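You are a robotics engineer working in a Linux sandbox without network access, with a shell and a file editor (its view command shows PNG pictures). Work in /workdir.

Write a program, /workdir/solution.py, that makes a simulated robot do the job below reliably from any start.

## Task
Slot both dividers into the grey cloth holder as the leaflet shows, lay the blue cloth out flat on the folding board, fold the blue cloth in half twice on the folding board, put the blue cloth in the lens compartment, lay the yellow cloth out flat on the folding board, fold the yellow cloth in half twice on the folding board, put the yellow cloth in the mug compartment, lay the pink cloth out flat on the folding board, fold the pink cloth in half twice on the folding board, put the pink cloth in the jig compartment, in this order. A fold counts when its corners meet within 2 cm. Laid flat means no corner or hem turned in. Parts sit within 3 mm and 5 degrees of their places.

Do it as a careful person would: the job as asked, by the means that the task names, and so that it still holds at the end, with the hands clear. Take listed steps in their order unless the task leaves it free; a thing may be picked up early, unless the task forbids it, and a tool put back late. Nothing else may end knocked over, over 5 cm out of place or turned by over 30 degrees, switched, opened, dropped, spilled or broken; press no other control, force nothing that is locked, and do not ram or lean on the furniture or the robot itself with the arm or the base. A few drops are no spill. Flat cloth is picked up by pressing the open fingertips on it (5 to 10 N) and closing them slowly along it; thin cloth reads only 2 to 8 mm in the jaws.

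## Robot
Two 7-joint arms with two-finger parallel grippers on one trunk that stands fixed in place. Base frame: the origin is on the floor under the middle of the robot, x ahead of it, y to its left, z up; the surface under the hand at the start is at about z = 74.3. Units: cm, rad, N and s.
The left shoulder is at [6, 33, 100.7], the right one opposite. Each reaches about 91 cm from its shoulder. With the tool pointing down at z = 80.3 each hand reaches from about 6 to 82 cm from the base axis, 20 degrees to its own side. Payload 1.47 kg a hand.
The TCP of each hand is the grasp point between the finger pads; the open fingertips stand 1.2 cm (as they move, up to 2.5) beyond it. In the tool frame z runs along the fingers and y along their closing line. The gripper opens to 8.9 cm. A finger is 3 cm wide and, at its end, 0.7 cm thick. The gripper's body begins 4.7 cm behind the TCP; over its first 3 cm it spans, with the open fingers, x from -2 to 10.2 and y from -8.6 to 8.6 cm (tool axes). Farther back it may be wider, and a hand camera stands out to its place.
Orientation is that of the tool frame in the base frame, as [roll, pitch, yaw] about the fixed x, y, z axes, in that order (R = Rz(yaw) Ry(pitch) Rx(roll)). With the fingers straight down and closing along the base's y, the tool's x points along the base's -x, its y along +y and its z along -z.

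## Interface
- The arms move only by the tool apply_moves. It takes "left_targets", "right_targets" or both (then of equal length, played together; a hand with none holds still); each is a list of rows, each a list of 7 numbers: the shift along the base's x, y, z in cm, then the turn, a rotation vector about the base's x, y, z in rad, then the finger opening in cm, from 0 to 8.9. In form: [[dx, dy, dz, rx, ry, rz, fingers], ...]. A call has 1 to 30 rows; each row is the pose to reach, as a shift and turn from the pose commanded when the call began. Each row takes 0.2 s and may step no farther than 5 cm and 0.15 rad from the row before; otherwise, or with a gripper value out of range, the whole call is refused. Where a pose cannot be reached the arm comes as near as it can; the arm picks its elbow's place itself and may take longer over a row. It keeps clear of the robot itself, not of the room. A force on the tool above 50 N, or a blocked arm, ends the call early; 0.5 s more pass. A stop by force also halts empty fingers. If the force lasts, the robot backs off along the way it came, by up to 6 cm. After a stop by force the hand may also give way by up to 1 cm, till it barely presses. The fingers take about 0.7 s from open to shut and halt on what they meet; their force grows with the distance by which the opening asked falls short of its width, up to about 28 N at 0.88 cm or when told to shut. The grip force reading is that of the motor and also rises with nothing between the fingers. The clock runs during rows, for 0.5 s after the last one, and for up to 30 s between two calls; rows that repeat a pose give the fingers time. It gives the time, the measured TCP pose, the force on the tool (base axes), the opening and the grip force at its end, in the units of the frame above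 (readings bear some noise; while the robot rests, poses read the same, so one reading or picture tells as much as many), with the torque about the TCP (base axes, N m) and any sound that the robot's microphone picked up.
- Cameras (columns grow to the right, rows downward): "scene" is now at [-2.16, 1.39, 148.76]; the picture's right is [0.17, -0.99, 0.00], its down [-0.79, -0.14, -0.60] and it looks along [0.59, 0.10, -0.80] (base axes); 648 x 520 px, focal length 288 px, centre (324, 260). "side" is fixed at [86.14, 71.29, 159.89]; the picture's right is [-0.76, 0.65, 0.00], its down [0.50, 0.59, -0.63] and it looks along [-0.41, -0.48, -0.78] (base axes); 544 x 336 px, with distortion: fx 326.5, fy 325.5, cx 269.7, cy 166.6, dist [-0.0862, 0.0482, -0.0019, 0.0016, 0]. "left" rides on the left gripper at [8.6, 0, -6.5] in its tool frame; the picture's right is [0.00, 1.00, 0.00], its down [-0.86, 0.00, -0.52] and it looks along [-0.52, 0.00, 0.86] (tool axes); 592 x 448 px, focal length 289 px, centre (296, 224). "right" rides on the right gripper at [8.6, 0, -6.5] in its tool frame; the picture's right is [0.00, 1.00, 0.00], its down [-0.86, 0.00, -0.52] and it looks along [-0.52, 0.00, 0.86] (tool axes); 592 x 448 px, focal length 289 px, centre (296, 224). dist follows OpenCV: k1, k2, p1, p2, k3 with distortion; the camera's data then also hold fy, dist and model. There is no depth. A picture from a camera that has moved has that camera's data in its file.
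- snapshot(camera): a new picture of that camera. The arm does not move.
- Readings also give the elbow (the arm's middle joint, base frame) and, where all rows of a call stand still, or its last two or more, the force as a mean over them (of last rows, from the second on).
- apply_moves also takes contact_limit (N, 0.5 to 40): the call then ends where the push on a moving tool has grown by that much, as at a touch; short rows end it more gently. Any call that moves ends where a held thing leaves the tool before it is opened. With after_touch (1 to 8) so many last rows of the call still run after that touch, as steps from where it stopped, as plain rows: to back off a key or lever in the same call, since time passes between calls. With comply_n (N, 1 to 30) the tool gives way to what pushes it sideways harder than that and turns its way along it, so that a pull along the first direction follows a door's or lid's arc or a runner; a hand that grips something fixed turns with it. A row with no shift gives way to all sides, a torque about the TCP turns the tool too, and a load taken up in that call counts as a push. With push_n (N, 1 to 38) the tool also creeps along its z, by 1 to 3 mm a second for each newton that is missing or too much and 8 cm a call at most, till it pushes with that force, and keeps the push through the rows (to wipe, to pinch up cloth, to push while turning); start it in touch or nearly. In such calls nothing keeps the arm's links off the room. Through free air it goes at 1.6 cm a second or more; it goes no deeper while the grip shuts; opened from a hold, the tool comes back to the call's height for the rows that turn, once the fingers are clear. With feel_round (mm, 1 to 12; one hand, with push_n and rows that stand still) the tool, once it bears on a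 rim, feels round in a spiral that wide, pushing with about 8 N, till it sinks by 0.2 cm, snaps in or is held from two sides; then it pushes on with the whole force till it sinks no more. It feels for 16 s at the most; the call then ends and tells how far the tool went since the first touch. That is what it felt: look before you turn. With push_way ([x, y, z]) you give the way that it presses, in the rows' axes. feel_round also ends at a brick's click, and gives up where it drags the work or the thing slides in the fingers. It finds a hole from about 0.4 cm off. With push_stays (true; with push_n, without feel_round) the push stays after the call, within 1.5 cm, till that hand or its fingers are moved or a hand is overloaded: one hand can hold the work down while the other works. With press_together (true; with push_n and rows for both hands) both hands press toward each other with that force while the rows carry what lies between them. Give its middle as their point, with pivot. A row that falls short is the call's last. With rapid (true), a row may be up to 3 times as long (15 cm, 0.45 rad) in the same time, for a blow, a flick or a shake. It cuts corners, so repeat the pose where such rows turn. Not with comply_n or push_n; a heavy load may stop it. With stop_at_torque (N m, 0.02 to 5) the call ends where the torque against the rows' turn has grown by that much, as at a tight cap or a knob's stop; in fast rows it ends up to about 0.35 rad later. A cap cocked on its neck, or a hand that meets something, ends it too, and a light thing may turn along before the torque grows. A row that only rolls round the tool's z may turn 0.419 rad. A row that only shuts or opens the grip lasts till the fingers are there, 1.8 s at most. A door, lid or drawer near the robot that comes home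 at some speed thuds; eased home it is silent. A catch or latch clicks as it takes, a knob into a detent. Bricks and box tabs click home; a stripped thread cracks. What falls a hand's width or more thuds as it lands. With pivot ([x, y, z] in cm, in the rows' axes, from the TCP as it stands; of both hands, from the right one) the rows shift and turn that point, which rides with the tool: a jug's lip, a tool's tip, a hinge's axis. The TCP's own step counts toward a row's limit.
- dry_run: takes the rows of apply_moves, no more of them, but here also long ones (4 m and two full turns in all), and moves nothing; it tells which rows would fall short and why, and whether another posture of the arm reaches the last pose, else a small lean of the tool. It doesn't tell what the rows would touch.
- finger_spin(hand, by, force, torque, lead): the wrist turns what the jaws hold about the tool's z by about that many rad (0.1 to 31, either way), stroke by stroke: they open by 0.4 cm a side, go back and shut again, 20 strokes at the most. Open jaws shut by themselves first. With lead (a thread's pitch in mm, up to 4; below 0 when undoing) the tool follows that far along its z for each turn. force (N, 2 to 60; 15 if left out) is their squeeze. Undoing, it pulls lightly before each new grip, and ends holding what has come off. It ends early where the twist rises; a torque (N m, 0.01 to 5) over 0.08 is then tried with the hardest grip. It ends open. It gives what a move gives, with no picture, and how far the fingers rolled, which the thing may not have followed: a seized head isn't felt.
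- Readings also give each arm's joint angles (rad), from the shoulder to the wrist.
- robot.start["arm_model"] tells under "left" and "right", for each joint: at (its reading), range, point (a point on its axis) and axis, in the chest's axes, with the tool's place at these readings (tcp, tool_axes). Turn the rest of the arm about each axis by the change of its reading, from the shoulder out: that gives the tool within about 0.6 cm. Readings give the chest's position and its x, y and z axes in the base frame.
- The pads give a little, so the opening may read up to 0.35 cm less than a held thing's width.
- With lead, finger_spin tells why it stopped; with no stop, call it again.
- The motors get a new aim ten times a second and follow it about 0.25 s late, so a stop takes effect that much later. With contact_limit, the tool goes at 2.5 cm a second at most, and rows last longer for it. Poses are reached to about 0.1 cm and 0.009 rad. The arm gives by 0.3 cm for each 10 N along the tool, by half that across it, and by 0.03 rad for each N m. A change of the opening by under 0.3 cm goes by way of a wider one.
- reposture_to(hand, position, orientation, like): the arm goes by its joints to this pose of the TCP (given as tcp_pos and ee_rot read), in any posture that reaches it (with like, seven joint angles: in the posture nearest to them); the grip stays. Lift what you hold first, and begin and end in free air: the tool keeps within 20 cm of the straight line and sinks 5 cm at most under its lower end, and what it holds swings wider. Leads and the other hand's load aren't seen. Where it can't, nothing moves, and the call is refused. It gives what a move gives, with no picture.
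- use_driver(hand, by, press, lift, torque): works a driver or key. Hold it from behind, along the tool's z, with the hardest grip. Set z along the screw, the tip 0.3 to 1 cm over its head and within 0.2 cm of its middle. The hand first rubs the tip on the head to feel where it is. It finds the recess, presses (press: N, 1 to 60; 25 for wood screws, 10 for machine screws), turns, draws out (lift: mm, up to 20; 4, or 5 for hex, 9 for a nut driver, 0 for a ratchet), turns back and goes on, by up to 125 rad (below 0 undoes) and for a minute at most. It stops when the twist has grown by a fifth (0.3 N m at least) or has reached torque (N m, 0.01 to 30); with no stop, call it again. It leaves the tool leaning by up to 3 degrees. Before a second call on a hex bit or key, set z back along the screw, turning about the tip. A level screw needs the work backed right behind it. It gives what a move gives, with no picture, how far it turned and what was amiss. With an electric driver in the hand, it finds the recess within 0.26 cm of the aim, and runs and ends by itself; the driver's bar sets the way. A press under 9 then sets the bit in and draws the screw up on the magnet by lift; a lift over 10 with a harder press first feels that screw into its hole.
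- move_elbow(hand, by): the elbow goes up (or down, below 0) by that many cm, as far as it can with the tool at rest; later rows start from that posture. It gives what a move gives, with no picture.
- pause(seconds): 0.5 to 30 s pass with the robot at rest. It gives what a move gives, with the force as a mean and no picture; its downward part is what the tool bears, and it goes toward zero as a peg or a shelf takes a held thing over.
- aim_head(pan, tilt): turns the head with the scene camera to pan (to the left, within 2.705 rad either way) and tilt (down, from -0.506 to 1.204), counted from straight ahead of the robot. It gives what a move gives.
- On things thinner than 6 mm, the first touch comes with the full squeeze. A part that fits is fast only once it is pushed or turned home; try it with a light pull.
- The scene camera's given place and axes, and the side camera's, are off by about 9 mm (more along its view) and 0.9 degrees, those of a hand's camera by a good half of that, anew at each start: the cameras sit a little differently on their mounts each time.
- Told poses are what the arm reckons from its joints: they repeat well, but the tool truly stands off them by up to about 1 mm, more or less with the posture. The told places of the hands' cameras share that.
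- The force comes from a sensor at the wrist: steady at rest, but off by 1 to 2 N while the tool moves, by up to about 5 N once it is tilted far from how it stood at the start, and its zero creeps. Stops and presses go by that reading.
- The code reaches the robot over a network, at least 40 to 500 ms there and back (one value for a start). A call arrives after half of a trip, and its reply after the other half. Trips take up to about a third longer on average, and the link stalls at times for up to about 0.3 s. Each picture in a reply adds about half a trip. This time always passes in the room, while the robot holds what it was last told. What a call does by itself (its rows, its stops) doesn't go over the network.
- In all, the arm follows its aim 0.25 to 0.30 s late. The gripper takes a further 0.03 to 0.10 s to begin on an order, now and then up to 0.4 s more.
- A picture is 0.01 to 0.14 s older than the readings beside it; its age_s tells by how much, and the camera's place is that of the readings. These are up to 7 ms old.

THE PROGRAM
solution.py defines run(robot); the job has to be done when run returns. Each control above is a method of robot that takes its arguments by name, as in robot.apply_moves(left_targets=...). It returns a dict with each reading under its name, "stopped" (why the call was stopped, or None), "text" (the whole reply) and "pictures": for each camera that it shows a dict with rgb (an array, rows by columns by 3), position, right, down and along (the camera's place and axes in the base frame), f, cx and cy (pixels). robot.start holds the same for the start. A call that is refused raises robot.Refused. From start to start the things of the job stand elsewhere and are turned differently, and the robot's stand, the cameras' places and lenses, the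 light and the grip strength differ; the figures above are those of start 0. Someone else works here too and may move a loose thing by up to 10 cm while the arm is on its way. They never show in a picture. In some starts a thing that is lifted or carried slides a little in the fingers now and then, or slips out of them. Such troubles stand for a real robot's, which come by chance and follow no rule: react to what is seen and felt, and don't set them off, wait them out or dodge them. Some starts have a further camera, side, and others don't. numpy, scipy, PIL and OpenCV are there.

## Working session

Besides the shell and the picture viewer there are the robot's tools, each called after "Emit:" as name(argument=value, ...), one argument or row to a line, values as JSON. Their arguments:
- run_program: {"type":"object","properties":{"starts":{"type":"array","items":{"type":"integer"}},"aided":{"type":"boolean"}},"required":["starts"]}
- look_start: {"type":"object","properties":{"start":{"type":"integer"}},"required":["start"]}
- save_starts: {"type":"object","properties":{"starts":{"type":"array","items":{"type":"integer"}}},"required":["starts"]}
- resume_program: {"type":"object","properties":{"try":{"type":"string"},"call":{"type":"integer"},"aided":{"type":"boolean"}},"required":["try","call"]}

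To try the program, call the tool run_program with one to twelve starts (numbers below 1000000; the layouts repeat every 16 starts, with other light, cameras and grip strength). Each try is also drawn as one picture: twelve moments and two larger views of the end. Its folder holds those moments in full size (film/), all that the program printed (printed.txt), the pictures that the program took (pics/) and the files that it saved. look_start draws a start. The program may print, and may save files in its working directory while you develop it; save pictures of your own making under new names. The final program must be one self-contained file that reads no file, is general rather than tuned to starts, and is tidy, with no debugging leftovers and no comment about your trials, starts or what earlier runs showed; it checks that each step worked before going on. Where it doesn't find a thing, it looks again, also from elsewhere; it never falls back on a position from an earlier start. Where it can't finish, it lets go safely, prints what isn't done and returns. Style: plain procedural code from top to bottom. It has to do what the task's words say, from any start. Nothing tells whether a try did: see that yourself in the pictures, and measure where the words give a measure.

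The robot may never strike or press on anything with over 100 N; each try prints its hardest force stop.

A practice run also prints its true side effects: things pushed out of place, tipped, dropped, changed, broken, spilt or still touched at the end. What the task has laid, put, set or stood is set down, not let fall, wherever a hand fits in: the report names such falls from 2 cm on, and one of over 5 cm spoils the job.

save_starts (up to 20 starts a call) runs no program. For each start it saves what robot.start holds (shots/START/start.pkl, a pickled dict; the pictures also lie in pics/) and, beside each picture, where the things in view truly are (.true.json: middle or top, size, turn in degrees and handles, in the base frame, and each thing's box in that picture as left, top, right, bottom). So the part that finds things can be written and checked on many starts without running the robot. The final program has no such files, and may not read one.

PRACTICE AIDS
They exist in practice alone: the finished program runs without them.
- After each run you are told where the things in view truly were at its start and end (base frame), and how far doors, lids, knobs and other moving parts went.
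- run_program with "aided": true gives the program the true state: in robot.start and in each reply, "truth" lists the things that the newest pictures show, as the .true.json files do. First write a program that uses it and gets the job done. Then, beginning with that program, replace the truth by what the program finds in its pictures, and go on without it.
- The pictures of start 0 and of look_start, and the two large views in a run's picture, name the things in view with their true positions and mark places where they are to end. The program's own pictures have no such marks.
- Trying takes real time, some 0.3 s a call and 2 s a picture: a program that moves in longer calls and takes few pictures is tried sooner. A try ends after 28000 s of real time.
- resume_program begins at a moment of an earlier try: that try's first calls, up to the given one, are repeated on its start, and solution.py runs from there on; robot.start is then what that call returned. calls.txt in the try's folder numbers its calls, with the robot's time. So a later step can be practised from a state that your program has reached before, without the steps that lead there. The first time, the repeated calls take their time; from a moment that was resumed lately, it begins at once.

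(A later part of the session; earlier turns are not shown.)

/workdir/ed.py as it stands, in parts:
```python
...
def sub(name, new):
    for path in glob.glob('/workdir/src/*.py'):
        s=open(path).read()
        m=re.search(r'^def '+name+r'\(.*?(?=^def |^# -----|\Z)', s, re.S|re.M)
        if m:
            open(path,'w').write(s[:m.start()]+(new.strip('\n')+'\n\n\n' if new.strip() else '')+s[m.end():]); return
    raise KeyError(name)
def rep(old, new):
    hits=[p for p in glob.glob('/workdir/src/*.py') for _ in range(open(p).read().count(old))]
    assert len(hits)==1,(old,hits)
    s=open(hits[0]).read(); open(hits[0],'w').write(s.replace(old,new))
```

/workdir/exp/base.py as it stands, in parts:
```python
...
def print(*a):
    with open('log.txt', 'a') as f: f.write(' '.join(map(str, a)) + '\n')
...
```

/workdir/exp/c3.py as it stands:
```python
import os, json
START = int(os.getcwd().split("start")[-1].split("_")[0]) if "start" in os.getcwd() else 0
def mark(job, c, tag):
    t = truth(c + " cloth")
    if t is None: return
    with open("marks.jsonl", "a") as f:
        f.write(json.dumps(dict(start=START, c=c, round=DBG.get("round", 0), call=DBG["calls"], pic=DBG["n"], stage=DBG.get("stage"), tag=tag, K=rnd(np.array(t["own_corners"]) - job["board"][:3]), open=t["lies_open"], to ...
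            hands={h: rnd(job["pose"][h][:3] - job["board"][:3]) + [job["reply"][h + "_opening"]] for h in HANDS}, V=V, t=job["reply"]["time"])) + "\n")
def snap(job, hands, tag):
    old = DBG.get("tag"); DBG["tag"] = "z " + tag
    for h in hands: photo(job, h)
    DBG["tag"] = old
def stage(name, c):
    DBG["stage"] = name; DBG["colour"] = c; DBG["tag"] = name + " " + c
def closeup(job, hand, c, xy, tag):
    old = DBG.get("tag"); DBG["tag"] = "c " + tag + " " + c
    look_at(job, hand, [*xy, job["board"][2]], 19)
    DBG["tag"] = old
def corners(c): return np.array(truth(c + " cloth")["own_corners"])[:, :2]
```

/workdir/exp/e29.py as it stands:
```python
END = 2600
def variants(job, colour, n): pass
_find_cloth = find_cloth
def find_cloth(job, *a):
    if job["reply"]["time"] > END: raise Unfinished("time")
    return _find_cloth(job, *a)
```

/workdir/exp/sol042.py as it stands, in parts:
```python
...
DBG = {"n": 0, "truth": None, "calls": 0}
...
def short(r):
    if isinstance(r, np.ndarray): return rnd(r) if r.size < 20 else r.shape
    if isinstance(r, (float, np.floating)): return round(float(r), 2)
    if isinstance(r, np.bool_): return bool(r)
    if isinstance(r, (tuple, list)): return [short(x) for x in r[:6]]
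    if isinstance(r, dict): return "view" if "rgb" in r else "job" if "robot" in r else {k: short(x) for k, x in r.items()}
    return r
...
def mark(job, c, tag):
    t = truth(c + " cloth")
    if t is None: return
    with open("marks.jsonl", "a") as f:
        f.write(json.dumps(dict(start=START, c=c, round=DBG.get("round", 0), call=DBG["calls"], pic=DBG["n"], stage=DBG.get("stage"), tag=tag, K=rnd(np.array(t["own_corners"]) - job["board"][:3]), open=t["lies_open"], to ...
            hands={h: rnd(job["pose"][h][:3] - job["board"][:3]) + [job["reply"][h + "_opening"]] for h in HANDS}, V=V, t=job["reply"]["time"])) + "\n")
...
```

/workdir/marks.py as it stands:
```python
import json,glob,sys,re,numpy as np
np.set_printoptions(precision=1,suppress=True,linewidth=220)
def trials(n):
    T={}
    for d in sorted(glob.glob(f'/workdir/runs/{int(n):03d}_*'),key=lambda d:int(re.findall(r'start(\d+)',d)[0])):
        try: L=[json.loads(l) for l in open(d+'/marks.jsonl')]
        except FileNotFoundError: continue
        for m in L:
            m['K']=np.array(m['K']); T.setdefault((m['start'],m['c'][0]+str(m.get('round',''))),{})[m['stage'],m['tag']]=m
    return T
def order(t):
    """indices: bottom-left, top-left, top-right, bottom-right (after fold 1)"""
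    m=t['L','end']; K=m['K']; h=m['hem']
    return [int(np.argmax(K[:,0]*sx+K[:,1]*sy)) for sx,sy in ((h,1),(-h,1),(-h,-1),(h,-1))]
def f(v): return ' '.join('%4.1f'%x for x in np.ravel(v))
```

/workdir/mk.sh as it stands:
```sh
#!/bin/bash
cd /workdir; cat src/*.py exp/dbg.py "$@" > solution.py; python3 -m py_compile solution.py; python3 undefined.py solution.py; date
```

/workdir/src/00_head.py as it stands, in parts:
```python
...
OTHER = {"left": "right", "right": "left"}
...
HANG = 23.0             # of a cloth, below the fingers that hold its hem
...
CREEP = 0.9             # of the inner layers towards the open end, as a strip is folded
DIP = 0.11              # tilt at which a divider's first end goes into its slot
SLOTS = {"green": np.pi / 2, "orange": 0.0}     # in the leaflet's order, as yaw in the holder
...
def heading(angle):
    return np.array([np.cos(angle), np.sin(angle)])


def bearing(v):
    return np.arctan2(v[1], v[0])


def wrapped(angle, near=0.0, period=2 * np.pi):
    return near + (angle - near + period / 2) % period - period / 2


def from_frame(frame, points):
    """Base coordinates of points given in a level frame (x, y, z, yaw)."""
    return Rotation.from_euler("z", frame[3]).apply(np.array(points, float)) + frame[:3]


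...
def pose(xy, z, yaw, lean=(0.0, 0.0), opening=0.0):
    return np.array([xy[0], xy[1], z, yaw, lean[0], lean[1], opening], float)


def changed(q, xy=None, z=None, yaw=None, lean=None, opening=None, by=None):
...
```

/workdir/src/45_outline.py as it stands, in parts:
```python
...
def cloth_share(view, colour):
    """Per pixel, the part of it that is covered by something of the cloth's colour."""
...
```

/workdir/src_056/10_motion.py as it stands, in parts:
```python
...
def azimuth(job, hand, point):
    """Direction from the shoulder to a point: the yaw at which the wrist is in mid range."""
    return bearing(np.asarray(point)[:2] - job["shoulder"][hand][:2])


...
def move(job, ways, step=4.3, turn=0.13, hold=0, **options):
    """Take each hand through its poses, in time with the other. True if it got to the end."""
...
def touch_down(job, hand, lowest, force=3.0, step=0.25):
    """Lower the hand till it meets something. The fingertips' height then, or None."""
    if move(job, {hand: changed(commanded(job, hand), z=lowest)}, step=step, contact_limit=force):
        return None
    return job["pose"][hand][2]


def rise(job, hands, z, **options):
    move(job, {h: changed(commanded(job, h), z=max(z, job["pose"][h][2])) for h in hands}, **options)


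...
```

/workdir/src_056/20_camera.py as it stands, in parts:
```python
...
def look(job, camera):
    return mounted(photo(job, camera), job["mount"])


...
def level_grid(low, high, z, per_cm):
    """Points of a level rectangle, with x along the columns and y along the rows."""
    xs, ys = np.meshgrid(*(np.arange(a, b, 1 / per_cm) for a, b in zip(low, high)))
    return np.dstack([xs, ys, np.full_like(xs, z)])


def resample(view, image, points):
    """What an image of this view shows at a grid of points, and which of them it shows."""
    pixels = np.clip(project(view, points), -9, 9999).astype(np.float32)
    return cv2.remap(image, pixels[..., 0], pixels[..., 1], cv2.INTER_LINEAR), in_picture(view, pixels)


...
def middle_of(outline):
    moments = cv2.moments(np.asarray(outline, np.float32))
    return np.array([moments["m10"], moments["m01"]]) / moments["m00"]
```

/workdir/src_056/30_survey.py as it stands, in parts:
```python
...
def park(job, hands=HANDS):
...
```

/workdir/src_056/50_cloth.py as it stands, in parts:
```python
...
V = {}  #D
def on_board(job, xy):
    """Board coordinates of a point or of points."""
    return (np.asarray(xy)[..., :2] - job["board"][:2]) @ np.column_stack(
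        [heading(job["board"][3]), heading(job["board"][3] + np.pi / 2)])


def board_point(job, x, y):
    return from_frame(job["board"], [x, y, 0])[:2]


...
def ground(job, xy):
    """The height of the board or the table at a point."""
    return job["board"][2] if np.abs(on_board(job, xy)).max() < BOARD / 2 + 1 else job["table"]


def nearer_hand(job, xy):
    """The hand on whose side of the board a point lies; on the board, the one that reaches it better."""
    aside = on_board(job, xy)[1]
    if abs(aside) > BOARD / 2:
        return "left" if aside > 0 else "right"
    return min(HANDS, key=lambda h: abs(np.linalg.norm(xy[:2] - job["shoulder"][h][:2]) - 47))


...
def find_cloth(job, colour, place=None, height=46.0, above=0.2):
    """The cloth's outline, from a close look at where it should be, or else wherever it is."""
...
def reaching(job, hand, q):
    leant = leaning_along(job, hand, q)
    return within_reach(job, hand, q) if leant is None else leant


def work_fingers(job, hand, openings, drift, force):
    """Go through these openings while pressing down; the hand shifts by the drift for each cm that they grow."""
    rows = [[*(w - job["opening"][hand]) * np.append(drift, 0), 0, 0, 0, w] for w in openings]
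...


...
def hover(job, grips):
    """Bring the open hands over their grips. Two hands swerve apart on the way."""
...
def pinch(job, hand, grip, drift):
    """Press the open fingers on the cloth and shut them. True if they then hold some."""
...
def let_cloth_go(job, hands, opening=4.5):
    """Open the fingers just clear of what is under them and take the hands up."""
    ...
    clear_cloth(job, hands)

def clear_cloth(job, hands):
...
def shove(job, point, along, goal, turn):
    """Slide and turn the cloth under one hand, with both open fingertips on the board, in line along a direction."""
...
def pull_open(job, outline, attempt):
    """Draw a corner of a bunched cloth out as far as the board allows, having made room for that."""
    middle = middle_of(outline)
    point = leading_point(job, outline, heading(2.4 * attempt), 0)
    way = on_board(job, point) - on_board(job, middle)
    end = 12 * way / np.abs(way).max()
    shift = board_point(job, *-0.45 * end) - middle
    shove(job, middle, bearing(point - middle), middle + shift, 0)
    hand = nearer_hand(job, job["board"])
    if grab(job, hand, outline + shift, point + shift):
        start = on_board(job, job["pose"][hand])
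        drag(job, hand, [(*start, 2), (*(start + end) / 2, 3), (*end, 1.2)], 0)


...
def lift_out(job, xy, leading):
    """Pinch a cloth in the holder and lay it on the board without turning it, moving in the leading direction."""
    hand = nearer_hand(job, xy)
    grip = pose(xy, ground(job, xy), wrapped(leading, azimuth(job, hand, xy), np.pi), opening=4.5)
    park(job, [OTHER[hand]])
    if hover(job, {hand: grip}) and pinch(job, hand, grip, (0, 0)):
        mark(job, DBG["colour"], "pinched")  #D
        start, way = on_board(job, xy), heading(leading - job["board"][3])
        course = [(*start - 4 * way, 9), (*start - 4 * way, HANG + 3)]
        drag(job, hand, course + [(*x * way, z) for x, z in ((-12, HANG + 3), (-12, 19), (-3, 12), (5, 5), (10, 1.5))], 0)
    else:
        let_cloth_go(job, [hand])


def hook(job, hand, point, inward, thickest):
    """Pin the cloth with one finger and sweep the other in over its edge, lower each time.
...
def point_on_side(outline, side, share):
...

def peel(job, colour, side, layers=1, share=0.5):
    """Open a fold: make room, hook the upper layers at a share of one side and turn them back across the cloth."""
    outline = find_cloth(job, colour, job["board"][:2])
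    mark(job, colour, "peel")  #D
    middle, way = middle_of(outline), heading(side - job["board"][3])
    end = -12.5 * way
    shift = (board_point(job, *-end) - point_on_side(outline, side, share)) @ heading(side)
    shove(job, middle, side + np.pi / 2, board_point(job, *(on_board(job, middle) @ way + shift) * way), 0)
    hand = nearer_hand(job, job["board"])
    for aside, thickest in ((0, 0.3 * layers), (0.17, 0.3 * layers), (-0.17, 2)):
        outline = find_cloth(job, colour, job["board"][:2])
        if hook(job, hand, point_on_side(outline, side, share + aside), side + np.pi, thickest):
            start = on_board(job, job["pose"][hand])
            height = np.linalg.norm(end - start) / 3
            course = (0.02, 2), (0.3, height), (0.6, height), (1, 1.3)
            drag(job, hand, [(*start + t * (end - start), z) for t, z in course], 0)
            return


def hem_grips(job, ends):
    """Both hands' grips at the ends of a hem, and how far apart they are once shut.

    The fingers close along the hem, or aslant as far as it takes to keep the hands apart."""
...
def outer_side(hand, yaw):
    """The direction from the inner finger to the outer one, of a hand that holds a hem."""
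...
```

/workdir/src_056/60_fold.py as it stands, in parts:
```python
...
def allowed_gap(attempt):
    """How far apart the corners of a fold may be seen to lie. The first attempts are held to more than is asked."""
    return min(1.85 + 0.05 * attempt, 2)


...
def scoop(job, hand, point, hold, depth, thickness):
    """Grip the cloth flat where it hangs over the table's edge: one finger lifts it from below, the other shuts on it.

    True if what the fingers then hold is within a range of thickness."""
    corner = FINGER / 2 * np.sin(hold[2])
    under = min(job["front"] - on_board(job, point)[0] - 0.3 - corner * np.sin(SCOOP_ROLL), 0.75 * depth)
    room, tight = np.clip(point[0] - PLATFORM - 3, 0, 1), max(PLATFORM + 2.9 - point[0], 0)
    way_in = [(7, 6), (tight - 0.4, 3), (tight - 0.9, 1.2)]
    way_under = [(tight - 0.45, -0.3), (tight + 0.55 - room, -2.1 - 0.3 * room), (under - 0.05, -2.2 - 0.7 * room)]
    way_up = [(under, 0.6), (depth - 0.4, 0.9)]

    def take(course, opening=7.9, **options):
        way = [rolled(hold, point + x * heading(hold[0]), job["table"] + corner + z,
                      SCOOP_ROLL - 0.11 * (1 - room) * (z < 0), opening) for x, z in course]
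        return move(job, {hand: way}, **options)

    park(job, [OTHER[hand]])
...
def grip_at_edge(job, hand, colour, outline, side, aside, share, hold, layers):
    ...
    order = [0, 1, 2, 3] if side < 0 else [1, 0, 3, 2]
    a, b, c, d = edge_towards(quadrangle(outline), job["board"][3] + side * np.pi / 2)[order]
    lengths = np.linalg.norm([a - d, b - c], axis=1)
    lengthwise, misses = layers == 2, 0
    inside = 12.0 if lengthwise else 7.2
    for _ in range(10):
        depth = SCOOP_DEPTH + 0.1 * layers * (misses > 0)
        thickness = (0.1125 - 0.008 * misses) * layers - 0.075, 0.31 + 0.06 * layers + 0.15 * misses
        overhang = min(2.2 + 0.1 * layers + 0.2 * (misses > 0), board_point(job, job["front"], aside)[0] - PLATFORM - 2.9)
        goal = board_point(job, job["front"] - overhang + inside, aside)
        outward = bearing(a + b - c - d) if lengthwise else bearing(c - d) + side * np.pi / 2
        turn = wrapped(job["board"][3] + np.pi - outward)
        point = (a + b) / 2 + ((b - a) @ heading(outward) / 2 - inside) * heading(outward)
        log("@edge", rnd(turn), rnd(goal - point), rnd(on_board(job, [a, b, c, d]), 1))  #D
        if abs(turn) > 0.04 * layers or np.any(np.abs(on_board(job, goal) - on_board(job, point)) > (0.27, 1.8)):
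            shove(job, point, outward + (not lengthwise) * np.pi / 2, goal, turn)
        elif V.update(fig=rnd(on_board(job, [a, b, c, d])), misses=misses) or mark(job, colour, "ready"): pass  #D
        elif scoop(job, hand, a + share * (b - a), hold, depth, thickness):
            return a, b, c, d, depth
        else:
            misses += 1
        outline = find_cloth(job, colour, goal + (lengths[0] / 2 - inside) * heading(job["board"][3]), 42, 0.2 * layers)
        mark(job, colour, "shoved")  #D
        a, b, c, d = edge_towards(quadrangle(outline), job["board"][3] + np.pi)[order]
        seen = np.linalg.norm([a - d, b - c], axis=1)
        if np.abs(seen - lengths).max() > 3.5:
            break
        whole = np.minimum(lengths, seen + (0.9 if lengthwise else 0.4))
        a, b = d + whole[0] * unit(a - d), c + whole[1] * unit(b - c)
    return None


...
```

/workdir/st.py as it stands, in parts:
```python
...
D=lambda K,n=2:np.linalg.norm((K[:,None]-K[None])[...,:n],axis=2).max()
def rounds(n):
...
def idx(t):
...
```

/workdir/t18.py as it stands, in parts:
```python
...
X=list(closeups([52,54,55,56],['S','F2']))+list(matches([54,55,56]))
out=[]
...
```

```bash
cd /workdir && cat d45.py; python3 d45.py 54,55,56 | cut -c1-1500
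```

```text
from st import *
for st,h in (('F2','left'),('S','right')):
  R=[]
  for n in sys.argv[1].split(','):
    for name,L,t in rounds(n):
      if (st,'pat') not in t or (st,'end') not in t: continue
      m=t[st,'pat']; K=t[st,'end']['K']; g=t.get((st,'gap'),{}).get('V',{}).get('gap',-1)
      R.append((D(K),'%.1f/%.1f:%.2f'%(D(K),g,m['hands'][h][2])))
  print(st,' '.join(s for _,s in sorted(R)))
F2 0.5/0.4:0.50 0.6/0.4:0.52 0.7/0.9:0.52 0.7/0.4:0.48 0.7/0.4:0.52 0.7/0.5:0.60 0.8/0.8:0.39 0.8/0.7:0.50 0.8/0.9:0.52 0.9/0.8:0.53 0.9/0.8:0.53 0.9/0.9:0.56 0.9/0.6:0.50 0.9/0.7:0.54 0.9/0.8:0.51 0.9/0.7:0.61 1.0/1.0:0.50 1.0/0.8:0.50 1.0/0.8:0.53 1.0/0.9:0.46 1.0/1.1:0.51 1.1/1.0:0.56 1.1/0.3:0.55 1.1/0.5:0.53 1.2/0.6:0.46 1.2/1.2:0.44 1.2/1.2:0.50 1.2/1.1:0.49 1.2/1.1:0.51 1.2/0.4:0.41 1.3/1.0:0.56 1.3/0.6:0.45 1.3/0.5:0.52 1.3/1.3:0.49 1.3/1.3:0.50 1.3/0.9:0.51 1.3/1.2:0.49 1.3/1.4:0.50 1.3/0.4:0.65 1.3/1.2:0.48 1.3/1.1:0.53 1.4/1.2:0.44 1.4/0.8:0.50 1.4/1.4:0.46 1.4/1.0:0.40 1.4/1.4:0.51 1.4/0.9:0.50 1.4/0.5:0.59 1.4/1.3:0.57 1.4/0.8:0.43 1.4/1.1:0.46 1.4/1.5:0.43 1.5/1.2:0.51 1.5/1.5:0.44 1.5/1.1:0.50 1.5/1.4:0.51 1.6/1.6:0.52 1.6/1.4:0.48 1.6/1.5:0.51 1.6/0.8:0.55 1.6/1.6:0.46 1.7/1.0:0.57 1.7/1.6:0.47 1.7/0.6:0.52 1.7/0.6:0.51 1.7/0.8:0.60 1.7/1.6:0.55 1.7/0.7:0.52 1.7/1.7:0.50 1.7/1.4:0.51 1.8/1.8:0.51 1.9/2.0:0.55 1.9/1.7:0.38 1.9/2.0:0.58 2.0/2.2:0.53 2.1/2.1:0.50 2.1/2.2:0.50 2.1/1.7:0.47 2.1/2.0:0.55 2.1/2.3:0.52 2.2/2.3:0.62 2.2/0.8:0.54 2.2/1.6:0.48 2.3/1.8:0.44 2.4/2.0:0.51 2.4/2.5:0.53 2.6/-1.0:0.52 2.6/2.0:0.45 2.6/2.6:0.51 2.7/0.8:0.46 2.7/1.5:0.57 2.8/0.8:0.52 2.9/3.0:0.50 3.1/2.3:0.60 3.3/-1.0:0.56 3.6/1.0:0.68 3.7/0.8:0.40 4.8/0.9:0.46 12.8/-1.0:0.53 13.8/-1.0:0.47
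S 0.4/0.4:0.59 0.5/0.5:0.59 0.6/0.4:0.66 0.7/0.6:0.59 0.7/0.7:0.60 0.8/0.1:0.65 0.8/0.3:0.59 0.8/0.6:0.56 0.9/0.8:0.68 0.9/0.6:0.57 1.0/0.9:0.52 1.0/0.9:0.58 1.0/0.9:0.57 1.1/0.8:0.60 1.1/0.5:0.66 1.1/0.9:0.58 1.1/0.6:0.59 1.1/0.2:0.66 1.1/0.6:0.64 1.1/0.5:0.59 1.1/0.8:0.61 1.1/1.2:0.47 1.1/0.8:0.59 1.2/1.2:0.61 1.3/0.4:0.53 1.3/0.9:0.67 1.3/1.4:0.56 1.4/0.1:0.56 1.4/1.3:0.58 1.4/1.4:0.60 1.4/1.4:0.48 1.5/1.3:0.67 1.5/0.7:0.60 1.5/1.6:0.59 1.5/1.6:0.64 1.5/1.5:0.57 1.5/1.0:0.58 1.5/1.5:0.58 1.6/1.0:0.56 1.6/1.3:0.61 1.6/0.8:0.57 1.6/1.5:0.60 1.6/0.2:0.59 1.7/1.6:0.48 1.7/0.9:0.62 1.7/1.5:0.54 1.7/1.2:0.51 1.8/1.3:0.63 1.8/1.3:0.61 1.8/1.8:0.55 1.9/1.8:0.60 1.9/1.2:0.64 2.0/2.1:0.43 2.1/2.1:0.55 2.1/2.1:0.64 2.1/1.2:0.53 2.1/2.2:0.53 2.1/1.5:0.57 2.2/0.8:0.74 2.2/0.1:0.62 2.2/1.6:0.63 2.3/0.0:0.46 2.3/1.9:0.63 2.4/1.5:0.63 2.4/2.0:0.61 2.5/2.4:1.39 2.5/3.2:0.58 2.6/2.6:0.62 2.7/1.7:0.32 2.7/2.1:0.33 2.7/2.3:0.41 2.7/2.8:0.56 3.1/1.8:0.52 3.1/0.8:0.60 3.3/0.0:0.92 3.4/2.4:0.58 3.4/0.9:0.55 3.5/0.3:0.53 3.7/1.6:0.60 4.1/0.1:0.65
```

```bash
cd /workdir && cat > d49.py <<'EOF'
from st import *
for n in sys.argv[1].split(','):
  for name,L,t in rounds(n):
    if ('S','end') not in t or ('L','end') not in t: continue
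    i=idx(t); r=t['F2','ready']['K'][i]; sg=1
    if r[0,0]<r[3,0]: i=i[::-1]; sg=-1
    m=t['S','ready']; r=m['K'][i]; p=t['S','pinched']; P=p['K'][i]; e=t['F2','end']['K'][i]; E=t['S','end']['K'][i]
    o=np.hypot(r[:,0]+19,np.minimum(r[:,2]+.2-.2*np.arange(4),0)); F=np.array(m['V']['fig'])
    sh=[x for x in L if x['stage']=='S' and x['tag']=='shoved']
    H=t['S','held']['K'][i]; 
    print(name,'est %.1f %.1f'%(-19-F[0,0],-19-F[1,0]),'len %.1f %.1f'%(F[3,0]-F[0,0],F[2,0]-F[1,0]),'true',f(o),'e',f((e[:,1]-e[0,1])*-sg),'n',len(sh),'D %.1f %.1f %.1f>%.1f'%(D(e),D(r,3),D(H,3),D(E)),'E',f((E[1:]-E[0])[:,:2].ravel()))
EOF
python3 d49.py 56 | cut -c1-200
```

```text
240b0 est 2.6 2.9 len 13.0 12.8 true  2.7  2.3  1.6  2.7 e -0.0 -0.5 -1.4 -0.4 n 1 D 1.7 2.0 2.3>1.6 E -0.7 -0.2 -0.9 -0.8 -0.2  0.6
240y2 est 3.4 2.6 len 13.6 12.9 true  2.3  2.6  1.4  3.1 e -0.0  0.4 -1.0  0.2 n 2 D 1.7 1.9 2.3>2.3 E -0.7  0.5  0.5 -0.8  1.1  1.4
241b0 est 3.1 2.5 len 13.1 12.7 true  1.7  2.5  2.5  2.9 e -0.0  0.6  0.7  0.8 n 1 D 0.9 1.9 1.8>1.1 E  0.0  0.8 -0.2  0.9  0.2  1.1
241y2 est 4.1 2.5 len 13.7 12.2 true  2.8  0.4  2.9  2.2 e  0.0 -2.7 -0.1 -0.9 n 1 D 2.8 3.3 2.8>3.4 E  0.0 -3.4  0.6 -0.4  0.7 -1.2
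241p0 est 2.3 2.7 len 13.2 13.7 true  1.3  1.8  2.1  2.7 e -0.0  0.6  0.8  1.3 n 1 D 1.4 2.0 2.3>1.7 E -1.3  0.3 -1.2  0.1 -1.5  0.8
242b0 est 3.5 1.7 len 13.8 12.5 true  1.5  1.7  1.3  1.7 e  0.0  0.2  0.3 -0.4 n 1 D 1.0 2.4 1.6>1.1 E  0.0  1.1  0.1  0.3 -0.9  0.7
242y1 est 3.1 2.1 len 13.9 12.6 true  1.9  1.9  1.4  1.4 e -0.0 -0.2 -0.8 -0.7 n 1 D 0.9 1.4 1.1>1.1 E  0.6  0.6 -0.2 -0.1  0.1  0.2
242p0 est 2.9 2.1 len 13.0 12.4 true  2.0  2.4  2.2  2.5 e -0.0  0.3 -0.0 -0.1 n 1 D 0.7 1.5 1.2>0.8 E -0.3 -0.4 -0.3 -0.5  0.4 -0.2
244b0 est 2.9 2.9 len 12.6 12.6 true  2.2  2.8  2.9  3.2 e  0.0  0.3 -1.2 -0.9 n 5 D 1.5 2.8 3.4>1.5 E  1.4  0.1  1.0 -0.1 -0.1  0.2
244y0 est 2.0 2.6 len 12.8 13.3 true  1.4  2.0  1.2  3.1 e -0.0  0.6 -0.1  1.6 n 1 D 2.3 2.3 2.8>2.4 E -0.1  0.7  0.1  0.4  1.3  2.0
244y2 est 3.9 2.4 len 13.8 12.5 true  2.5  2.0  2.9  2.9 e  0.0 -0.6 -0.1  0.0 n 1 D 1.5 1.7 3.7>3.4 E  1.2  1.9 -0.3  3.0 -0.7  3.3
245b1 est 3.5 2.6 len 13.1 12.1 true  2.0  2.9  2.4  1.7 e -0.0  0.9  0.3 -0.8 n 1 D 1.9 2.8 2.4>2.2 E -0.1  0.2  0.3  1.7  0.9  2.0
245y0 est 3.4 2.6 len 13.9 13.1 true  1.6  2.2  2.5  1.6 e  0.0  0.5  0.6 -0.6 n 2 D 1.4 1.4 1.8>0.9 E -0.4  0.6  0.3  0.8 -0.2  0.2
245p0 est 3.3 2.6 len 13.2 12.6 true  1.8  2.5  2.6  1.6 e -0.0  0.7  0.8 -0.3 n 1 D 1.4 1.2 1.3>1.3 E -0.2 -0.6 -0.1  0.7  0.4  0.2
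246b0 est 3.2 2.6 len 13.4 13.2 true  1.6  2.5  2.0  2.7 e  0.0  0.8  0.1  0.8 n 1 D 1.3 2.1 2.4>1.5 E  0.1 -0.6 -0.6 -0.7 -1.3 -0.2
246y1 est 3.1 2.4 len 13.0 12.3 true  2.8  2.5  1.5  3.0 e -0.0 -0.3 -1.4 -0.0 n 1 D 1.6 1.8 1.4>1.9 E  0.1 -0.4 -0.5 -1.8  0.0 -0.7
246p0 est 3.3 2.5 len 13.0 12.3 true  2.0  2.7  2.5  2.5 e -0.0  0.6  0.4  0.1 n 1 D 0.7 2.0 1.3>0.6 E -0.4  0.2 -0.3  0.3 -0.4  0.5
247b0 est 2.9 2.6 len 12.7 12.4 true  2.9  2.7  2.6  3.0 e -0.0 -0.3 -0.5 -0.4 n 2 D 0.6 2.1 1.9>0.4 E -0.3  0.0 -0.2  0.0  0.0  0.2
247y1 est 3.4 2.5 len 13.3 12.6 true  1.3  2.9  2.3  2.6 e -0.0  2.0  1.4  1.5 n 1 D 2.2 2.4 3.8>3.1 E -1.4  2.4 -2.0  2.0 -1.6  2.7
249b2 est 3.6 2.2 len 13.2 12.3 true  2.2  2.7  2.7  2.2 e  0.0  0.3  0.2 -0.3 n 1 D 1.3 2.4 1.4>1.7 E  0.8  0.3 -0.4  0.4 -0.9  0.2
251b0 est 3.4 2.5 len 13.6 12.6 true  2.4  2.8  3.2  2.8 e -0.0  0.2  0.4 -0.0 n 1 D 1.4 1.5 3.2>2.1 E  1.5  0.1 -0.4  1.1  1.1  0.6
251y0 est 3.1 2.6 len 13.0 12.7 true  2.0  2.6  2.3  3.0 e -0.0  0.5  0.1  0.7 n 1 D 1.7 1.7 2.3>1.8 E  0.2  0.3  0.2  0.4  1.4  1.1
253b0 est 4.1 1.9 len 14.4 12.3 true  2.3  1.6  1.9  1.7 e  0.0 -0.8 -0.7 -1.2 n 1 D 1.5 2.8 4.0>2.7 E  1.6  1.1  0.2  1.8  0.1  2.7
253b2 est 2.2 2.1 len 13.3 13.5 true  2.0  2.3  1.3  1.0 e -0.0  0.3 -0.7 -1.0 n 5 D 1.4 1.7 1.1>1.4 E -0.9  0.1  0.0 -0.9  0.1 -0.9
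254b2 est 4.0 2.7 len 13.9 12.8 true  2.7  2.7  3.0  2.5 e  0.0 -0.1  0.1 -0.5 n 1 D 1.3 3.3 3.1>2.2 E  1.2  0.1  1.0 -0.1  2.2 -0.2
255b0 est 2.8 2.3 len 12.8 12.5 true  2.6  1.8  2.7  3.0 e -0.0 -0.9 -0.2 -0.0 n 1 D 1.1 1.3 2.1>1.5 E -0.6 -0.6 -0.2  0.7  0.0  0.8
255y0 est 3.4 2.4 len 13.2 12.2 true  2.9  2.9  2.5  2.6 e -0.0 -0.1 -0.7 -0.7 n 1 D 0.8 1.0 2.9>3.3 E -0.4  2.9 -0.2  2.9  0.0  3.3
255y1 est 3.1 2.6 len 13.3 12.9 true  2.3  2.8  1.6  2.8 e  0.0  0.6 -0.7  0.5 n 1 D 3.7 4.2 3.9>3.7 E -0.1  0.1 -3.7  0.0 -1.4  1.0
255p0 est 3.1 2.8 len 13.0 12.4 true  2.2  3.0  2.7  3.3 e -0.0  0.8  0.4  0.4 n 1 D 1.6 1.5 2.2>1.5 E -0.6  0.6 -0.7 -0.3 -1.5  0.3
```

```bash
cd /workdir && python3 - <<'EOF'
from ed import *
sub('drag','''def tow(job, hand, way, turn=0.0):
    """Take the hand with the cloth along points (x, y, height) of the board, turning it. True if it got to the end."""
    yaws = job["pose"][hand][3] + turn * np.minimum(np.linspace(0, 1.5, len(way)), 1)
    poses = [reaching(job, hand, pose(p, p[2], yaw)) for p, yaw in zip(from_frame(job["board"], way), yaws)]
    return move(job, {hand: poses}, step=2.2)


def drag(job, hand, way, turn=0.0):
    """Tow the held cloth, then set the pinch down and smooth it out."""
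    if tow(job, hand, way, turn):
        closing, (before, last) = outer_side(hand, job["pose"][hand][3]), from_frame(job["board"], way[-2:])[:, :2]
        touch_down(job, hand, job["table"] - 0.3)
        work_fingers(job, hand, [0.7] * 3 + list(np.arange(0.7, 5, 0.35)) + [4.5],
                     closing * np.sign(closing @ (last - before)) / 2, 5)
    let_cloth_go(job, [hand])


def landing(way):
    """The points that lift a cloth clear by one hand and lay it down on the board, moving this way."""
    return [(*x * way, z) for x, z in ((-12, HANG + 3), (-12, 19), (-3, 12), (5, 5), (10, 1.5))]
''')
rep('''        course = [(*start - 4 * way, 9), (*start - 4 * way, HANG + 3)]
        drag(job, hand, course + [(*x * way, z) for x, z in ((-12, HANG + 3), (-12, 19), (-3, 12), (5, 5), (10, 1.5))], 0)
''','''        drag(job, hand, [(*start - 4 * way, z) for z in (9, HANG + 3)] + landing(way))
''')
rep("drag(job, hand, [(*start, 2), (*(start + end) / 2, 3), (*end, 1.2)], 0)","drag(job, hand, [(*start, 2), (*(start + end) / 2, 3), (*end, 1.2)])")
sub('hook','''def hook(job, hand, point, inward, rolls, thickest):
    """Pin the cloth with one finger and sweep the other in over its edge, lower with each roll of the hand.

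    True once it catches something that is no thicker than this."""
    xy = point + 1.4 * heading(inward)
    grip = pose(xy, ground(job, xy), wrapped(inward + np.pi / 2, azimuth(job, hand, xy), np.pi), opening=5.6)
    park(job, [OTHER[hand]])
    hover(job, {hand: grip})
    for roll in rolls:
        if pinch(job, hand, changed(grip, lean=-roll * heading(inward)), -heading(inward) / 2):
            V["roll"] = roll; mark(job, DBG["colour"], "hooked")  #D
            if job["reply"][hand + "_opening"] < thickest:
                return True
            work_fingers(job, hand, np.arange(1, 5.7, 0.4), -heading(inward) / 2, 4)
            break
        rise(job, [hand], grip[2] + 3)
    clear_cloth(job, [hand])
    return False


def covers(job, hand, colour, point):
    """True if the hand's camera sees the cloth at this point of the board."""
    view = look(job, hand)
    return resample(view, cloth_share(view, colour), level_grid(point - 1, point + 1, job["board"][2], 2))[0].mean() > 0.5
''')
sub('peel','''def peel(job, colour, side, layers=1, share=0.5):
    """Open a fold: make room, hook the upper layers at a share of one side and turn them back across the cloth.

    If the lowest layer comes up, the cloth is lifted on till it falls open."""
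    outline = find_cloth(job, colour, job["board"][:2])
    mark(job, colour, "peel")  #D
    middle, way = middle_of(outline), heading(side - job["board"][3])
    end = -12.5 * way
    shift = (board_point(job, *-end) - point_on_side(outline, side, share)) @ heading(side)
    shove(job, middle, side + np.pi / 2, board_point(job, *(on_board(job, middle) @ way + shift) * way), 0)
    hand = nearer_hand(job, job["board"])
    for aside, first, thickest in ((0, 2 * layers - 1, 0.3), (0.17, 0, 0.3), (-0.17, 0, 0.36)):
        point = point_on_side(find_cloth(job, colour, job["board"][:2]), side, share + aside)
        if hook(job, hand, point, side + np.pi, HOOK_ROLLS[first:], thickest * layers):
            start = on_board(job, job["pose"][hand])
            height = np.linalg.norm(end - start) / 3
            arc = [(*start + t * (end - start), z) for t, z in ((0.02, 2), (0.3, height), (0.6, height), (1, 1.3))]
            tow(job, hand, arc[:2])
            mark(job, colour, "stays" if covers(job, hand, colour, point - 2.5 * heading(side)) else "came")  #D
            drag(job, hand, arc[2:] if covers(job, hand, colour, point - 2.5 * heading(side)) else landing(way))
            return
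''')
rep('''DIP = 0.11 ''','''HOOK_ROLLS = (0.34, 0.26, 0.19, 0.14, 0.1, 0.07, 0.045, 0.02, 0, -0.03)     # of a hand that feels for the top layer
DIP = 0.11 ''')
rep("min(1.85 + 0.05 * attempt, 2)","min(1.65 + 0.05 * attempt, 2)")
rep("(tight + 0.55 - room, -2.1 - 0.3 * room), (under - 0.05, -2.2 - 0.7 * room)]","(tight + 0.55 - room, -2.1 - 0.7 * room), (under - 0.05, -2.2 - 1.2 * room)]")
rep("def take(course, opening=7.9, **options):","def take(course, opening=7.9 + 0.9 * room, **options):")
rep("overhang = min(2.2 + 0.1 * layers + 0.2 * (misses > 0),","overhang = min(2.35 + 0.2 * (misses > 0),")
rep("else bearing(c - d) + side * np.pi / 2","else bearing(b - a) + side * np.pi / 2")
rep("if abs(turn) > 0.04 * layers or","if abs(turn) > 0.08 or")
rep("whole = np.minimum(lengths, seen + (0.9 if lengthwise else 0.4))","whole = lengths if lengthwise else np.minimum(lengths, seen + 0.5)")
EOF
grep -n "work_fingers(job, hand, np.arange(1" src/50_cloth.py; cat d46.py | head -20; cat fake.py | head -40
```

```text
328:            work_fingers(job, hand, np.arange(1, 5.7, 0.4), -heading(inward) / 2, 4)
from st import *
for name,L,t in rounds(sys.argv[1]):
    F=[m for m in L if m['stage']=='F2']
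    if F and ('F2','end') not in t:
        i=idx(t); print(name)
        for m in F:
            K=m['K'][i]; j=np.argsort(K[:,0])[:2]; j=sorted(j,key=lambda k:k in (1,2))
            print('   ',m['tag'],f(K[j[0]]),'|',f(K[j[1]]),m['hands']['left'][3] if m['tag']=='pinched' else '',m['V']['fig'][:2] if m['tag']=='ready' else '',m['pic'])
"""smoke test of solution.py with a kinematic stub"""
import pickle,os,sys,traceback
os.makedirs('/tmp/fk_start0',exist_ok=True); os.chdir('/tmp/fk_start0'); os.system('rm -f /tmp/fk_start0/*')
exec(open('/workdir/solution.py').read())
class Fake:
    class Refused(Exception): pass
    def __init__(s):
        s.start=pickle.load(open('/workdir/shots/5/start.pkl','rb')); s.r={k:v for k,v in s.start.items() if k!='pictures'}; s.r.update(stopped=None,text=''); s.poly=None; s.held=.3
    def apply_moves(s,**k):
        s.r=dict(s.r,stopped=None); n=0
        for h in HANDS:
            rows=k.get(h+'_targets')
            if not rows: continue
            rows=np.array(rows); assert 1<=len(rows)<=30,len(rows); assert np.isfinite(rows).all(); assert n in(0,len(rows)); n=len(rows)
            d=np.diff(np.vstack([np.zeros(7),rows]),axis=0); m=3 if k.get('rapid') else 1
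            assert np.linalg.norm(d[:,:3],axis=1).max()<5*m and 0<=rows[:,6].min() and rows[:,6].max()<=8.9
            R=Rotation.from_rotvec(rows[-1,3:6])*Rotation.from_euler('xyz',s.r[h+'_ee_rot']); p=np.array(s.r[h+'_tcp_pos'])+rows[-1,:3]
            z=p[2]+TIP*R.as_matrix()[2,2]
            if k.get('contact_limit',9)<8 and z<74.5: p[2]+=74.5-z; s.r['stopped']='touch'
            s.r.update({h+'_tcp_pos':list(p),h+'_ee_rot':list(R.as_euler('xyz')),h+'_opening':max(rows[-1,6],s.held)})
        s.r['time']+=.2*n+.6
        return s.r
    def reposture_to(s,**k): return s.r
    def snapshot(s,camera):
        R=Rotation.from_euler('xyz',s.r[camera+'_ee_rot']).as_matrix()
        p=dict(position=np.array(s.r[camera+'_tcp_pos'])+R@[8.6,0,-6.5],right=R@[0,1,0],down=R@unit([-.86,0,-.52]),along=R@unit([-.52,0,.86]),f=289,cx=296,cy=224,camera=camera,rgb=np.full((448,592,3),60,np.uint8))
        v=mounted(p,{}); P=np.array(s.poly,float); P=np.concatenate([np.linspace(a,b,40) for a,b in zip(P,np.roll(P,-1,0))])
        px=np.clip(project(v,np.column_stack([P+[45,3.5],np.full(len(P),74.6)])),-3000,3000)
        cv2.fillPoly(p['rgb'],[px.round().astype(np.int32)],(60,110,200))
        return dict(s.r,pictures={camera:p})
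rb=Fake(); job=connect(rb)
job.update(board=np.array([45,3.5,74.3,0]),holder=np.array([47.5,-33.5,74.4,0]),table=74.0,front=-19,slotted=2,others=[],level={h:74.3 for h in HANDS})
def box(a,b,c,d): return [(a,c),(b,c),(b,d),(a,d)]
def T(name,poly,f):
    rb.poly=poly; t=rb.r['time']
    if 'stage' in globals(): stage('L','blue')
    try: r=f(find_cloth(job,'blue',job['board'][:2])); print(name,'ok',None if r is None else np.shape(r) or r,'%.0fs'%(rb.r['time']-t))
    except Unfinished as e: print(name,'unfinished',e)
    except Exception: print(name); traceback.print_exc()
    rb.r['time']=0
```

```bash
cd /workdir && for n in 54 55; do python3 d46.py $n | cut -c1-120 | head -30; done; python3 - <<'EOF'
from st import *
for n in (52,54,55,56):
    R=[(t[s,'ready']['V']['misses'],s) for name,L,t in rounds(n) for s in ('F2','S') if (s,'ready') in t]
    print(n,{s:(sum(1 for m,x in R if x==s and m>0),sum(1 for m,x in R if x==s)) for s in ('F2','S')})
EOF
./mk.sh exp/c3.py exp/e29.py && python3 fake.py 2>&1 | tail -20
```

```text
52 {'F2': (6, 16), 'S': (1, 10)}
54 {'F2': (12, 35), 'S': (2, 28)}
55 {'F2': (0, 29), 'S': (2, 25)}
56 {'F2': (0, 36), 'S': (1, 29)}
undefined set() unused {'_photo', 'traced', 'layout', 'closeup'}
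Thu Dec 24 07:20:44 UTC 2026
lay unfinished time
F1 ok 1 100s
peel ok None 136s
unfold ok None 198s
F2 ok None 312s
S ok False 316s
peel ok None 133s
unfold ok None 223s
F2 ok None 313s
S ok False 348s
match ok True 59s
```

```bash
cd /workdir && cat > d50.py <<'EOF'
from st import *
R=[]
for n in sys.argv[1].split(','):
  for name,L,t in rounds(n):
    if ('F2','end') not in t or ('L','end') not in t: continue
    i=idx(t); r=t['F2','ready']['K'][i]; sg=1
    K1=t['F1','end']['K'][i]
    if r[0,0]<r[3,0]: i=i[::-1]; sg=-1; K1=K1[::-1]
    e=t['F2','end']['K'][i]; r=t['F2','ready']['K'][i]
    if D(e)>6: continue
    E=(e[1:]-e[0])[:,:2]*[1,-sg]      # x: outward along the length, y: outward across (to the hems)
    a=(K1[1]-K1[0])[[1,0]]*[sg,1]; b=(K1[2]-K1[3])[[1,0]]*[-sg,1]
    w=(r[0]-r[3]); F=np.array(t['F2','ready']['V']['fig'])
    R.append((D(e),name,sg,a,b,E,-sg*w[1],(F[2,1]-F[1,1])*-sg,abs(F[0,1]-F[1,1]),abs(F[2,1]-F[3,1]),L[0]['start']%16))
for r in sorted(R,key=lambda r:-r[0])[:26]: print('%.1f'%r[0],r[1],'L%-2d'%r[10],'%2d'%r[2],'F1',f(r[3]),'|',f(r[4]),' K1',f(r[5][0]),' K2',f(r[5][1]),' K3',f(r[5][2]),' skew %.1f seen %.1f w %.1f %.1f'%r[6:10])
for sg in (1,-1):
    A=np.array([r[5].ravel() for r in R if r[2]==sg]); print(sg,len(A),np.median(A,0).round(2),A.std(0).round(2))
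A=np.array([r[5].ravel() for r in R]); X=np.array([[1,r[2],*r[3],*r[4],r[6],r[7],r[8]-12.5,r[9]-12.5] for r in R])
for k in (4,5):
    c=np.linalg.lstsq(X,A[:,k],rcond=None)[0]; print(k,c.round(2),(A[:,k]-X@c).std().round(2))
EOF
python3 d50.py 55,56
```

```text
4.8 229y0 L5   1 F1 -0.3  1.1 | -0.1 -0.7  K1 -0.3  1.2  K2 -4.8 -0.1  K3 -1.2  0.6  skew -1.1 seen -0.0 w 12.1 12.7
3.7 255y1 L15 -1 F1  0.3  0.1 | -2.5 -1.6  K1 -0.2  0.6  K2 -3.6 -0.7  K3 -1.1  0.5  skew 0.1 seen 0.6 w 11.1 12.7
3.3 247y0 L7  -1 F1 -1.8 -1.9 | -0.3  0.3  K1 -1.9 -2.0  K2  0.6  0.1  K3 -0.8  0.0  skew 0.1 seen 0.0 w 11.7 11.9
2.8 241y2 L1  -1 F1 -0.9 -2.5 | -1.4  0.6  K1 -0.9 -2.7  K2 -1.0 -0.1  K3 -0.5 -0.9  skew -0.5 seen -1.1 w 12.2 11.0
2.7 234y0 L10  1 F1  0.2  0.5 | -1.1  0.7  K1  0.4  0.6  K2 -2.1 -0.5  K3 -0.8 -0.3  skew 0.1 seen -0.5 w 12.3 12.2
2.7 231b2 L7  -1 F1  1.1  1.7 | -1.4  0.9  K1  1.0  1.9  K2  1.0  0.3  K3  0.6 -0.8  skew -0.8 seen -0.5 w 12.5 12.5
2.6 253b1 L13 -1 F1 -0.6  0.0 |  0.0 -1.1  K1 -0.8  0.2  K2  1.2 -1.4  K3  0.0  0.0  skew -1.2 seen -0.7 w 12.3 11.5
2.4 224b1 L0   1 F1 -0.7  0.6 | -0.2  1.1  K1 -0.6  0.8  K2  1.5  0.1  K3 -0.9 -0.2  skew -0.1 seen -0.2 w 12.3 12.7
2.3 244y0 L4   1 F1 -0.2  0.6 | -0.4 -0.9  K1 -0.2  0.6  K2 -0.4 -0.1  K3 -1.7  1.6  skew 0.2 seen 1.1 w 10.5 12.5
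2.2 226y2 L2  -1 F1  0.3 -1.4 | -1.0 -0.5  K1  0.7 -1.3  K2  0.7 -0.6  K3 -0.3  0.7  skew -0.2 seen 0.1 w 12.1 12.3
2.2 247y1 L7   1 F1  1.0  1.7 | -0.8  0.0  K1  1.0  2.0  K2  1.5  1.4  K3  1.5  1.5  skew -1.9 seen -0.2 w 12.1 12.5
2.2 224b2 L0  -1 F1 -0.4 -0.3 | -1.0  1.1  K1 -0.5 -0.2  K2 -1.9 -0.5  K3 -1.0 -2.0  skew 1.0 seen -0.5 w 12.6 12.7
2.1 249b0 L9  -1 F1  0.2  0.4 | -1.4  0.8  K1  0.4  0.4  K2  0.5 -0.9  K3  0.0 -1.7  skew 0.5 seen -0.6 w 12.7 12.4
2.1 238y0 L14  1 F1 -0.1  0.3 | -1.2  0.8  K1 -0.2  0.3  K2  0.5 -1.7  K3  0.2 -1.4  skew -0.3 seen -1.1 w 12.5 11.2
2.1 229b0 L5  -1 F1  0.1 -0.7 | -1.4  0.2  K1  0.6 -0.8  K2  1.7  0.0  K3  2.1 -0.2  skew 0.1 seen 0.1 w 11.4 12.7
2.1 239p0 L15 -1 F1  0.6 -0.1 | -1.4  1.1  K1  0.5  0.1  K2  0.5 -0.5  K3 -0.3 -1.8  skew 0.9 seen -0.2 w 12.6 12.6
2.1 249b1 L9   1 F1 -0.2  0.1 | -1.1  1.1  K1 -0.1  0.3  K2  0.9 -0.5  K3  0.7 -1.6  skew 0.4 seen -0.5 w 12.9 12.3
1.9 251p1 L11  1 F1  0.0  1.1 | -0.7  1.2  K1 -0.2  1.5  K2 -0.1  0.8  K3 -1.1 -0.2  skew -0.2 seen -0.3 w 12.4 12.9
1.9 245b1 L5   1 F1  0.0  0.9 | -1.2  0.9  K1  0.0  0.9  K2  0.4  0.3  K3 -0.8 -0.8  skew -0.0 seen -0.2 w 12.7 12.7
1.9 254b3 L14 -1 F1 -0.0 -0.8 | -0.7 -0.9  K1  0.2 -0.8  K2  0.6 -1.5  K3 -0.2  0.2  skew -0.1 seen -0.2 w 11.5 11.7
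1.8 239p2 L15  1 F1  0.4 -0.8 | -1.2  0.7  K1  0.5 -0.6  K2 -1.3 -0.4  K3 -1.2 -0.8  skew 1.1 seen -0.1 w 11.6 11.9
1.7 240b0 L0   1 F1  0.8 -0.6 | -1.1 -0.3  K1  0.8 -0.5  K2  1.0 -1.4  K3  0.6 -0.4  skew -0.9 seen -1.0 w 12.7 12.1
1.7 240y2 L0   1 F1  0.0  0.5 | -1.5 -1.1  K1  0.2  0.4  K2 -0.8 -1.0  K3 -0.6  0.2  skew -0.4 seen -0.1 w 11.9 12.6
1.7 225b0 L1   1 F1 -0.3 -1.0 | -1.2 -0.2  K1  0.6 -1.4  K2  0.7 -0.3  K3  0.6  0.3  skew -0.8 seen -0.5 w 12.5 12.3
1.7 226b0 L2  -1 F1  0.3  0.2 | -0.9  0.9  K1  0.4  0.2  K2  0.9 -0.2  K3  0.9 -1.4  skew 0.4 seen -0.3 w 12.4 12.4
1.7 251y0 L11  1 F1 -0.4  0.4 | -0.1  0.4  K1 -0.4  0.5  K2 -0.2  0.1  K3 -1.5  0.7  skew -0.3 seen -0.1 w 12.4 12.4
1 39 [ 0.   0.6  0.3  0.3 -0.3  0. ] [0.5 0.7 1.1 0.7 0.7 0.7]
-1 25 [ 0.   0.2  0.2 -0.1 -0.3 -0.4] [0.6 0.9 1.1 0.6 0.8 0.8]
4 [-0.7 -0.1  0.2 -0.1 -0.5  0.2 -0.5  0.   0.4 -0.1] 0.58
5 [ 0.   0.1 -0.1 -0.1  0.1 -0.1 -0.9  1.3 -0.2 -0. ] 0.27
```

```bash
cd /workdir && cat > d51.py <<'EOF'
from st import *
from scipy.optimize import minimize
R=[]
for n in sys.argv[1].split(','):
  for name,L,t in rounds(n):
    if ('F2','end') not in t or ('L','end') not in t: continue
    i=idx(t); r=t['F2','ready']['K'][i]; sg=1
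    if r[0,0]<r[3,0]: i=i[::-1]; sg=-1
    e=t['F2','end']['K'][i]
    if D(e)>2.75: continue
    E=(e-e[0])[:,:2]*[1,-sg]
    F=np.array(t['F2','ready']['V']['fig']); S=[np.array(s) for s in t['F1','match']['V']['stacks']][::sg]
    low=np.array(t['F2','apex']['V']['lowest'])
    back=[s[:,0].max()-s[0,0] for s in S]; short=[np.abs(s[:,1]).max()-abs(s[0,1]) for s in S]
    R.append((E,[1,sg,(F[2,1]-F[1,1])*-sg,abs(F[0,1]-F[1,1])-12.3,abs(F[2,1]-F[3,1])-12.4,back[0],back[1],short[0],short[1]-1,np.linalg.norm(F[2]-F[1])-26,(low[1]-F[2,1])*-sg,(F[3,1]-F[0,1])*-sg,F[2,0]-F[3,0],F[1,0]-F[0,0]]))
names='1 side skew wnear wfar back0 back1 short0 short1 spare lowy foldskew farskew nearskew'.split()
E=np.array([r[0] for r in R]); X=np.array([r[1] for r in R]); print(len(E),dict(zip(names,X.mean(0).round(2).tolist())),X.std(0).round(2))
Y=(E[:,2:].mean(1)-E[:,:2].mean(1))
print('mid offset',Y.mean(0),Y.std(0).tolist())
def Ds(d):
    Z=E.copy(); Z[:,2:]+=d[:,None]; return np.array([D(z) for z in Z])
for lab,d in (('now',0*Y),('ideal',-Y)): x=Ds(d); print(lab,x.mean().round(2),(x>1.6).mean().round(2))
best=[]
for k in (0,1):
    use=[0]
    for _ in range(4):
        def loo(u):
            A=X[:,u]; H=A@np.linalg.pinv(A); return (Y[:,k]-H@Y[:,k])/(1-np.diag(H))
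        j=min((j for j in range(len(names)) if j not in use),key=lambda j:(loo(use+[j])**2).mean()); use.append(j)
        print('xy'[k],{names[j]:round(float(c),2) for j,c in zip(use,np.linalg.lstsq(X[:,use],Y[:,k],rcond=None)[0])},'loo %.2f'%np.sqrt((loo(use)**2).mean()))
        if _==1: best.append(loo(use)-Y[:,k])
x=Ds(np.array(best).T); print('fit',x.mean().round(2),(x>1.6).mean().round(2))
EOF
python3 d51.py 55,56; diff <(sed -n '/^def fold_again/,/^def stow/p' src_055/60_fold.py) <(sed -n '/^def fold_again/,/^def stow/p' src/60_fold.py)
```

```text
60 {'1': 1.0, 'side': 0.27, 'skew': -0.21, 'wnear': -0.02, 'wfar': 0.05, 'back0': 0.19, 'back1': 0.16, 'short0': 0.11, 'short1': -0.21, 'spare': -0.22, 'lowy': 0.1, 'foldskew': -0.39, 'farskew': -0.37, 'nearskew': 0.14} [0.  1.  0.4 0.4 0.4 0.3 0.3 0.2 0.5 0.3 0.3 0.3 0.8 0.8]
mid offset [-0.1 -0.3] [0.616722970402613, 0.5479830441415744]
now 1.51 0.38
ideal 1.14 0.17
x {'1': -0.14, 'farskew': -0.21} loo 0.62
x {'1': -0.3, 'farskew': -0.31, 'skew': -0.57} loo 0.59
x {'1': -0.36, 'farskew': -0.27, 'skew': -0.61, 'spare': -0.31} loo 0.59
x {'1': -0.33, 'farskew': -0.22, 'skew': -0.67, 'spare': -0.39, 'lowy': -0.45} loo 0.59
y {'1': -0.07, 'skew': 0.92} loo 0.45
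y {'1': -0.04, 'skew': 0.82, 'lowy': -0.61} loo 0.41
y {'1': -0.1, 'skew': 0.82, 'lowy': -0.58, 'back0': 0.31} loo 0.40
y {'1': -0.19, 'skew': 0.73, 'lowy': -0.62, 'back0': 0.39, 'short1': -0.27} loo 0.38
fit 1.38 0.32
```

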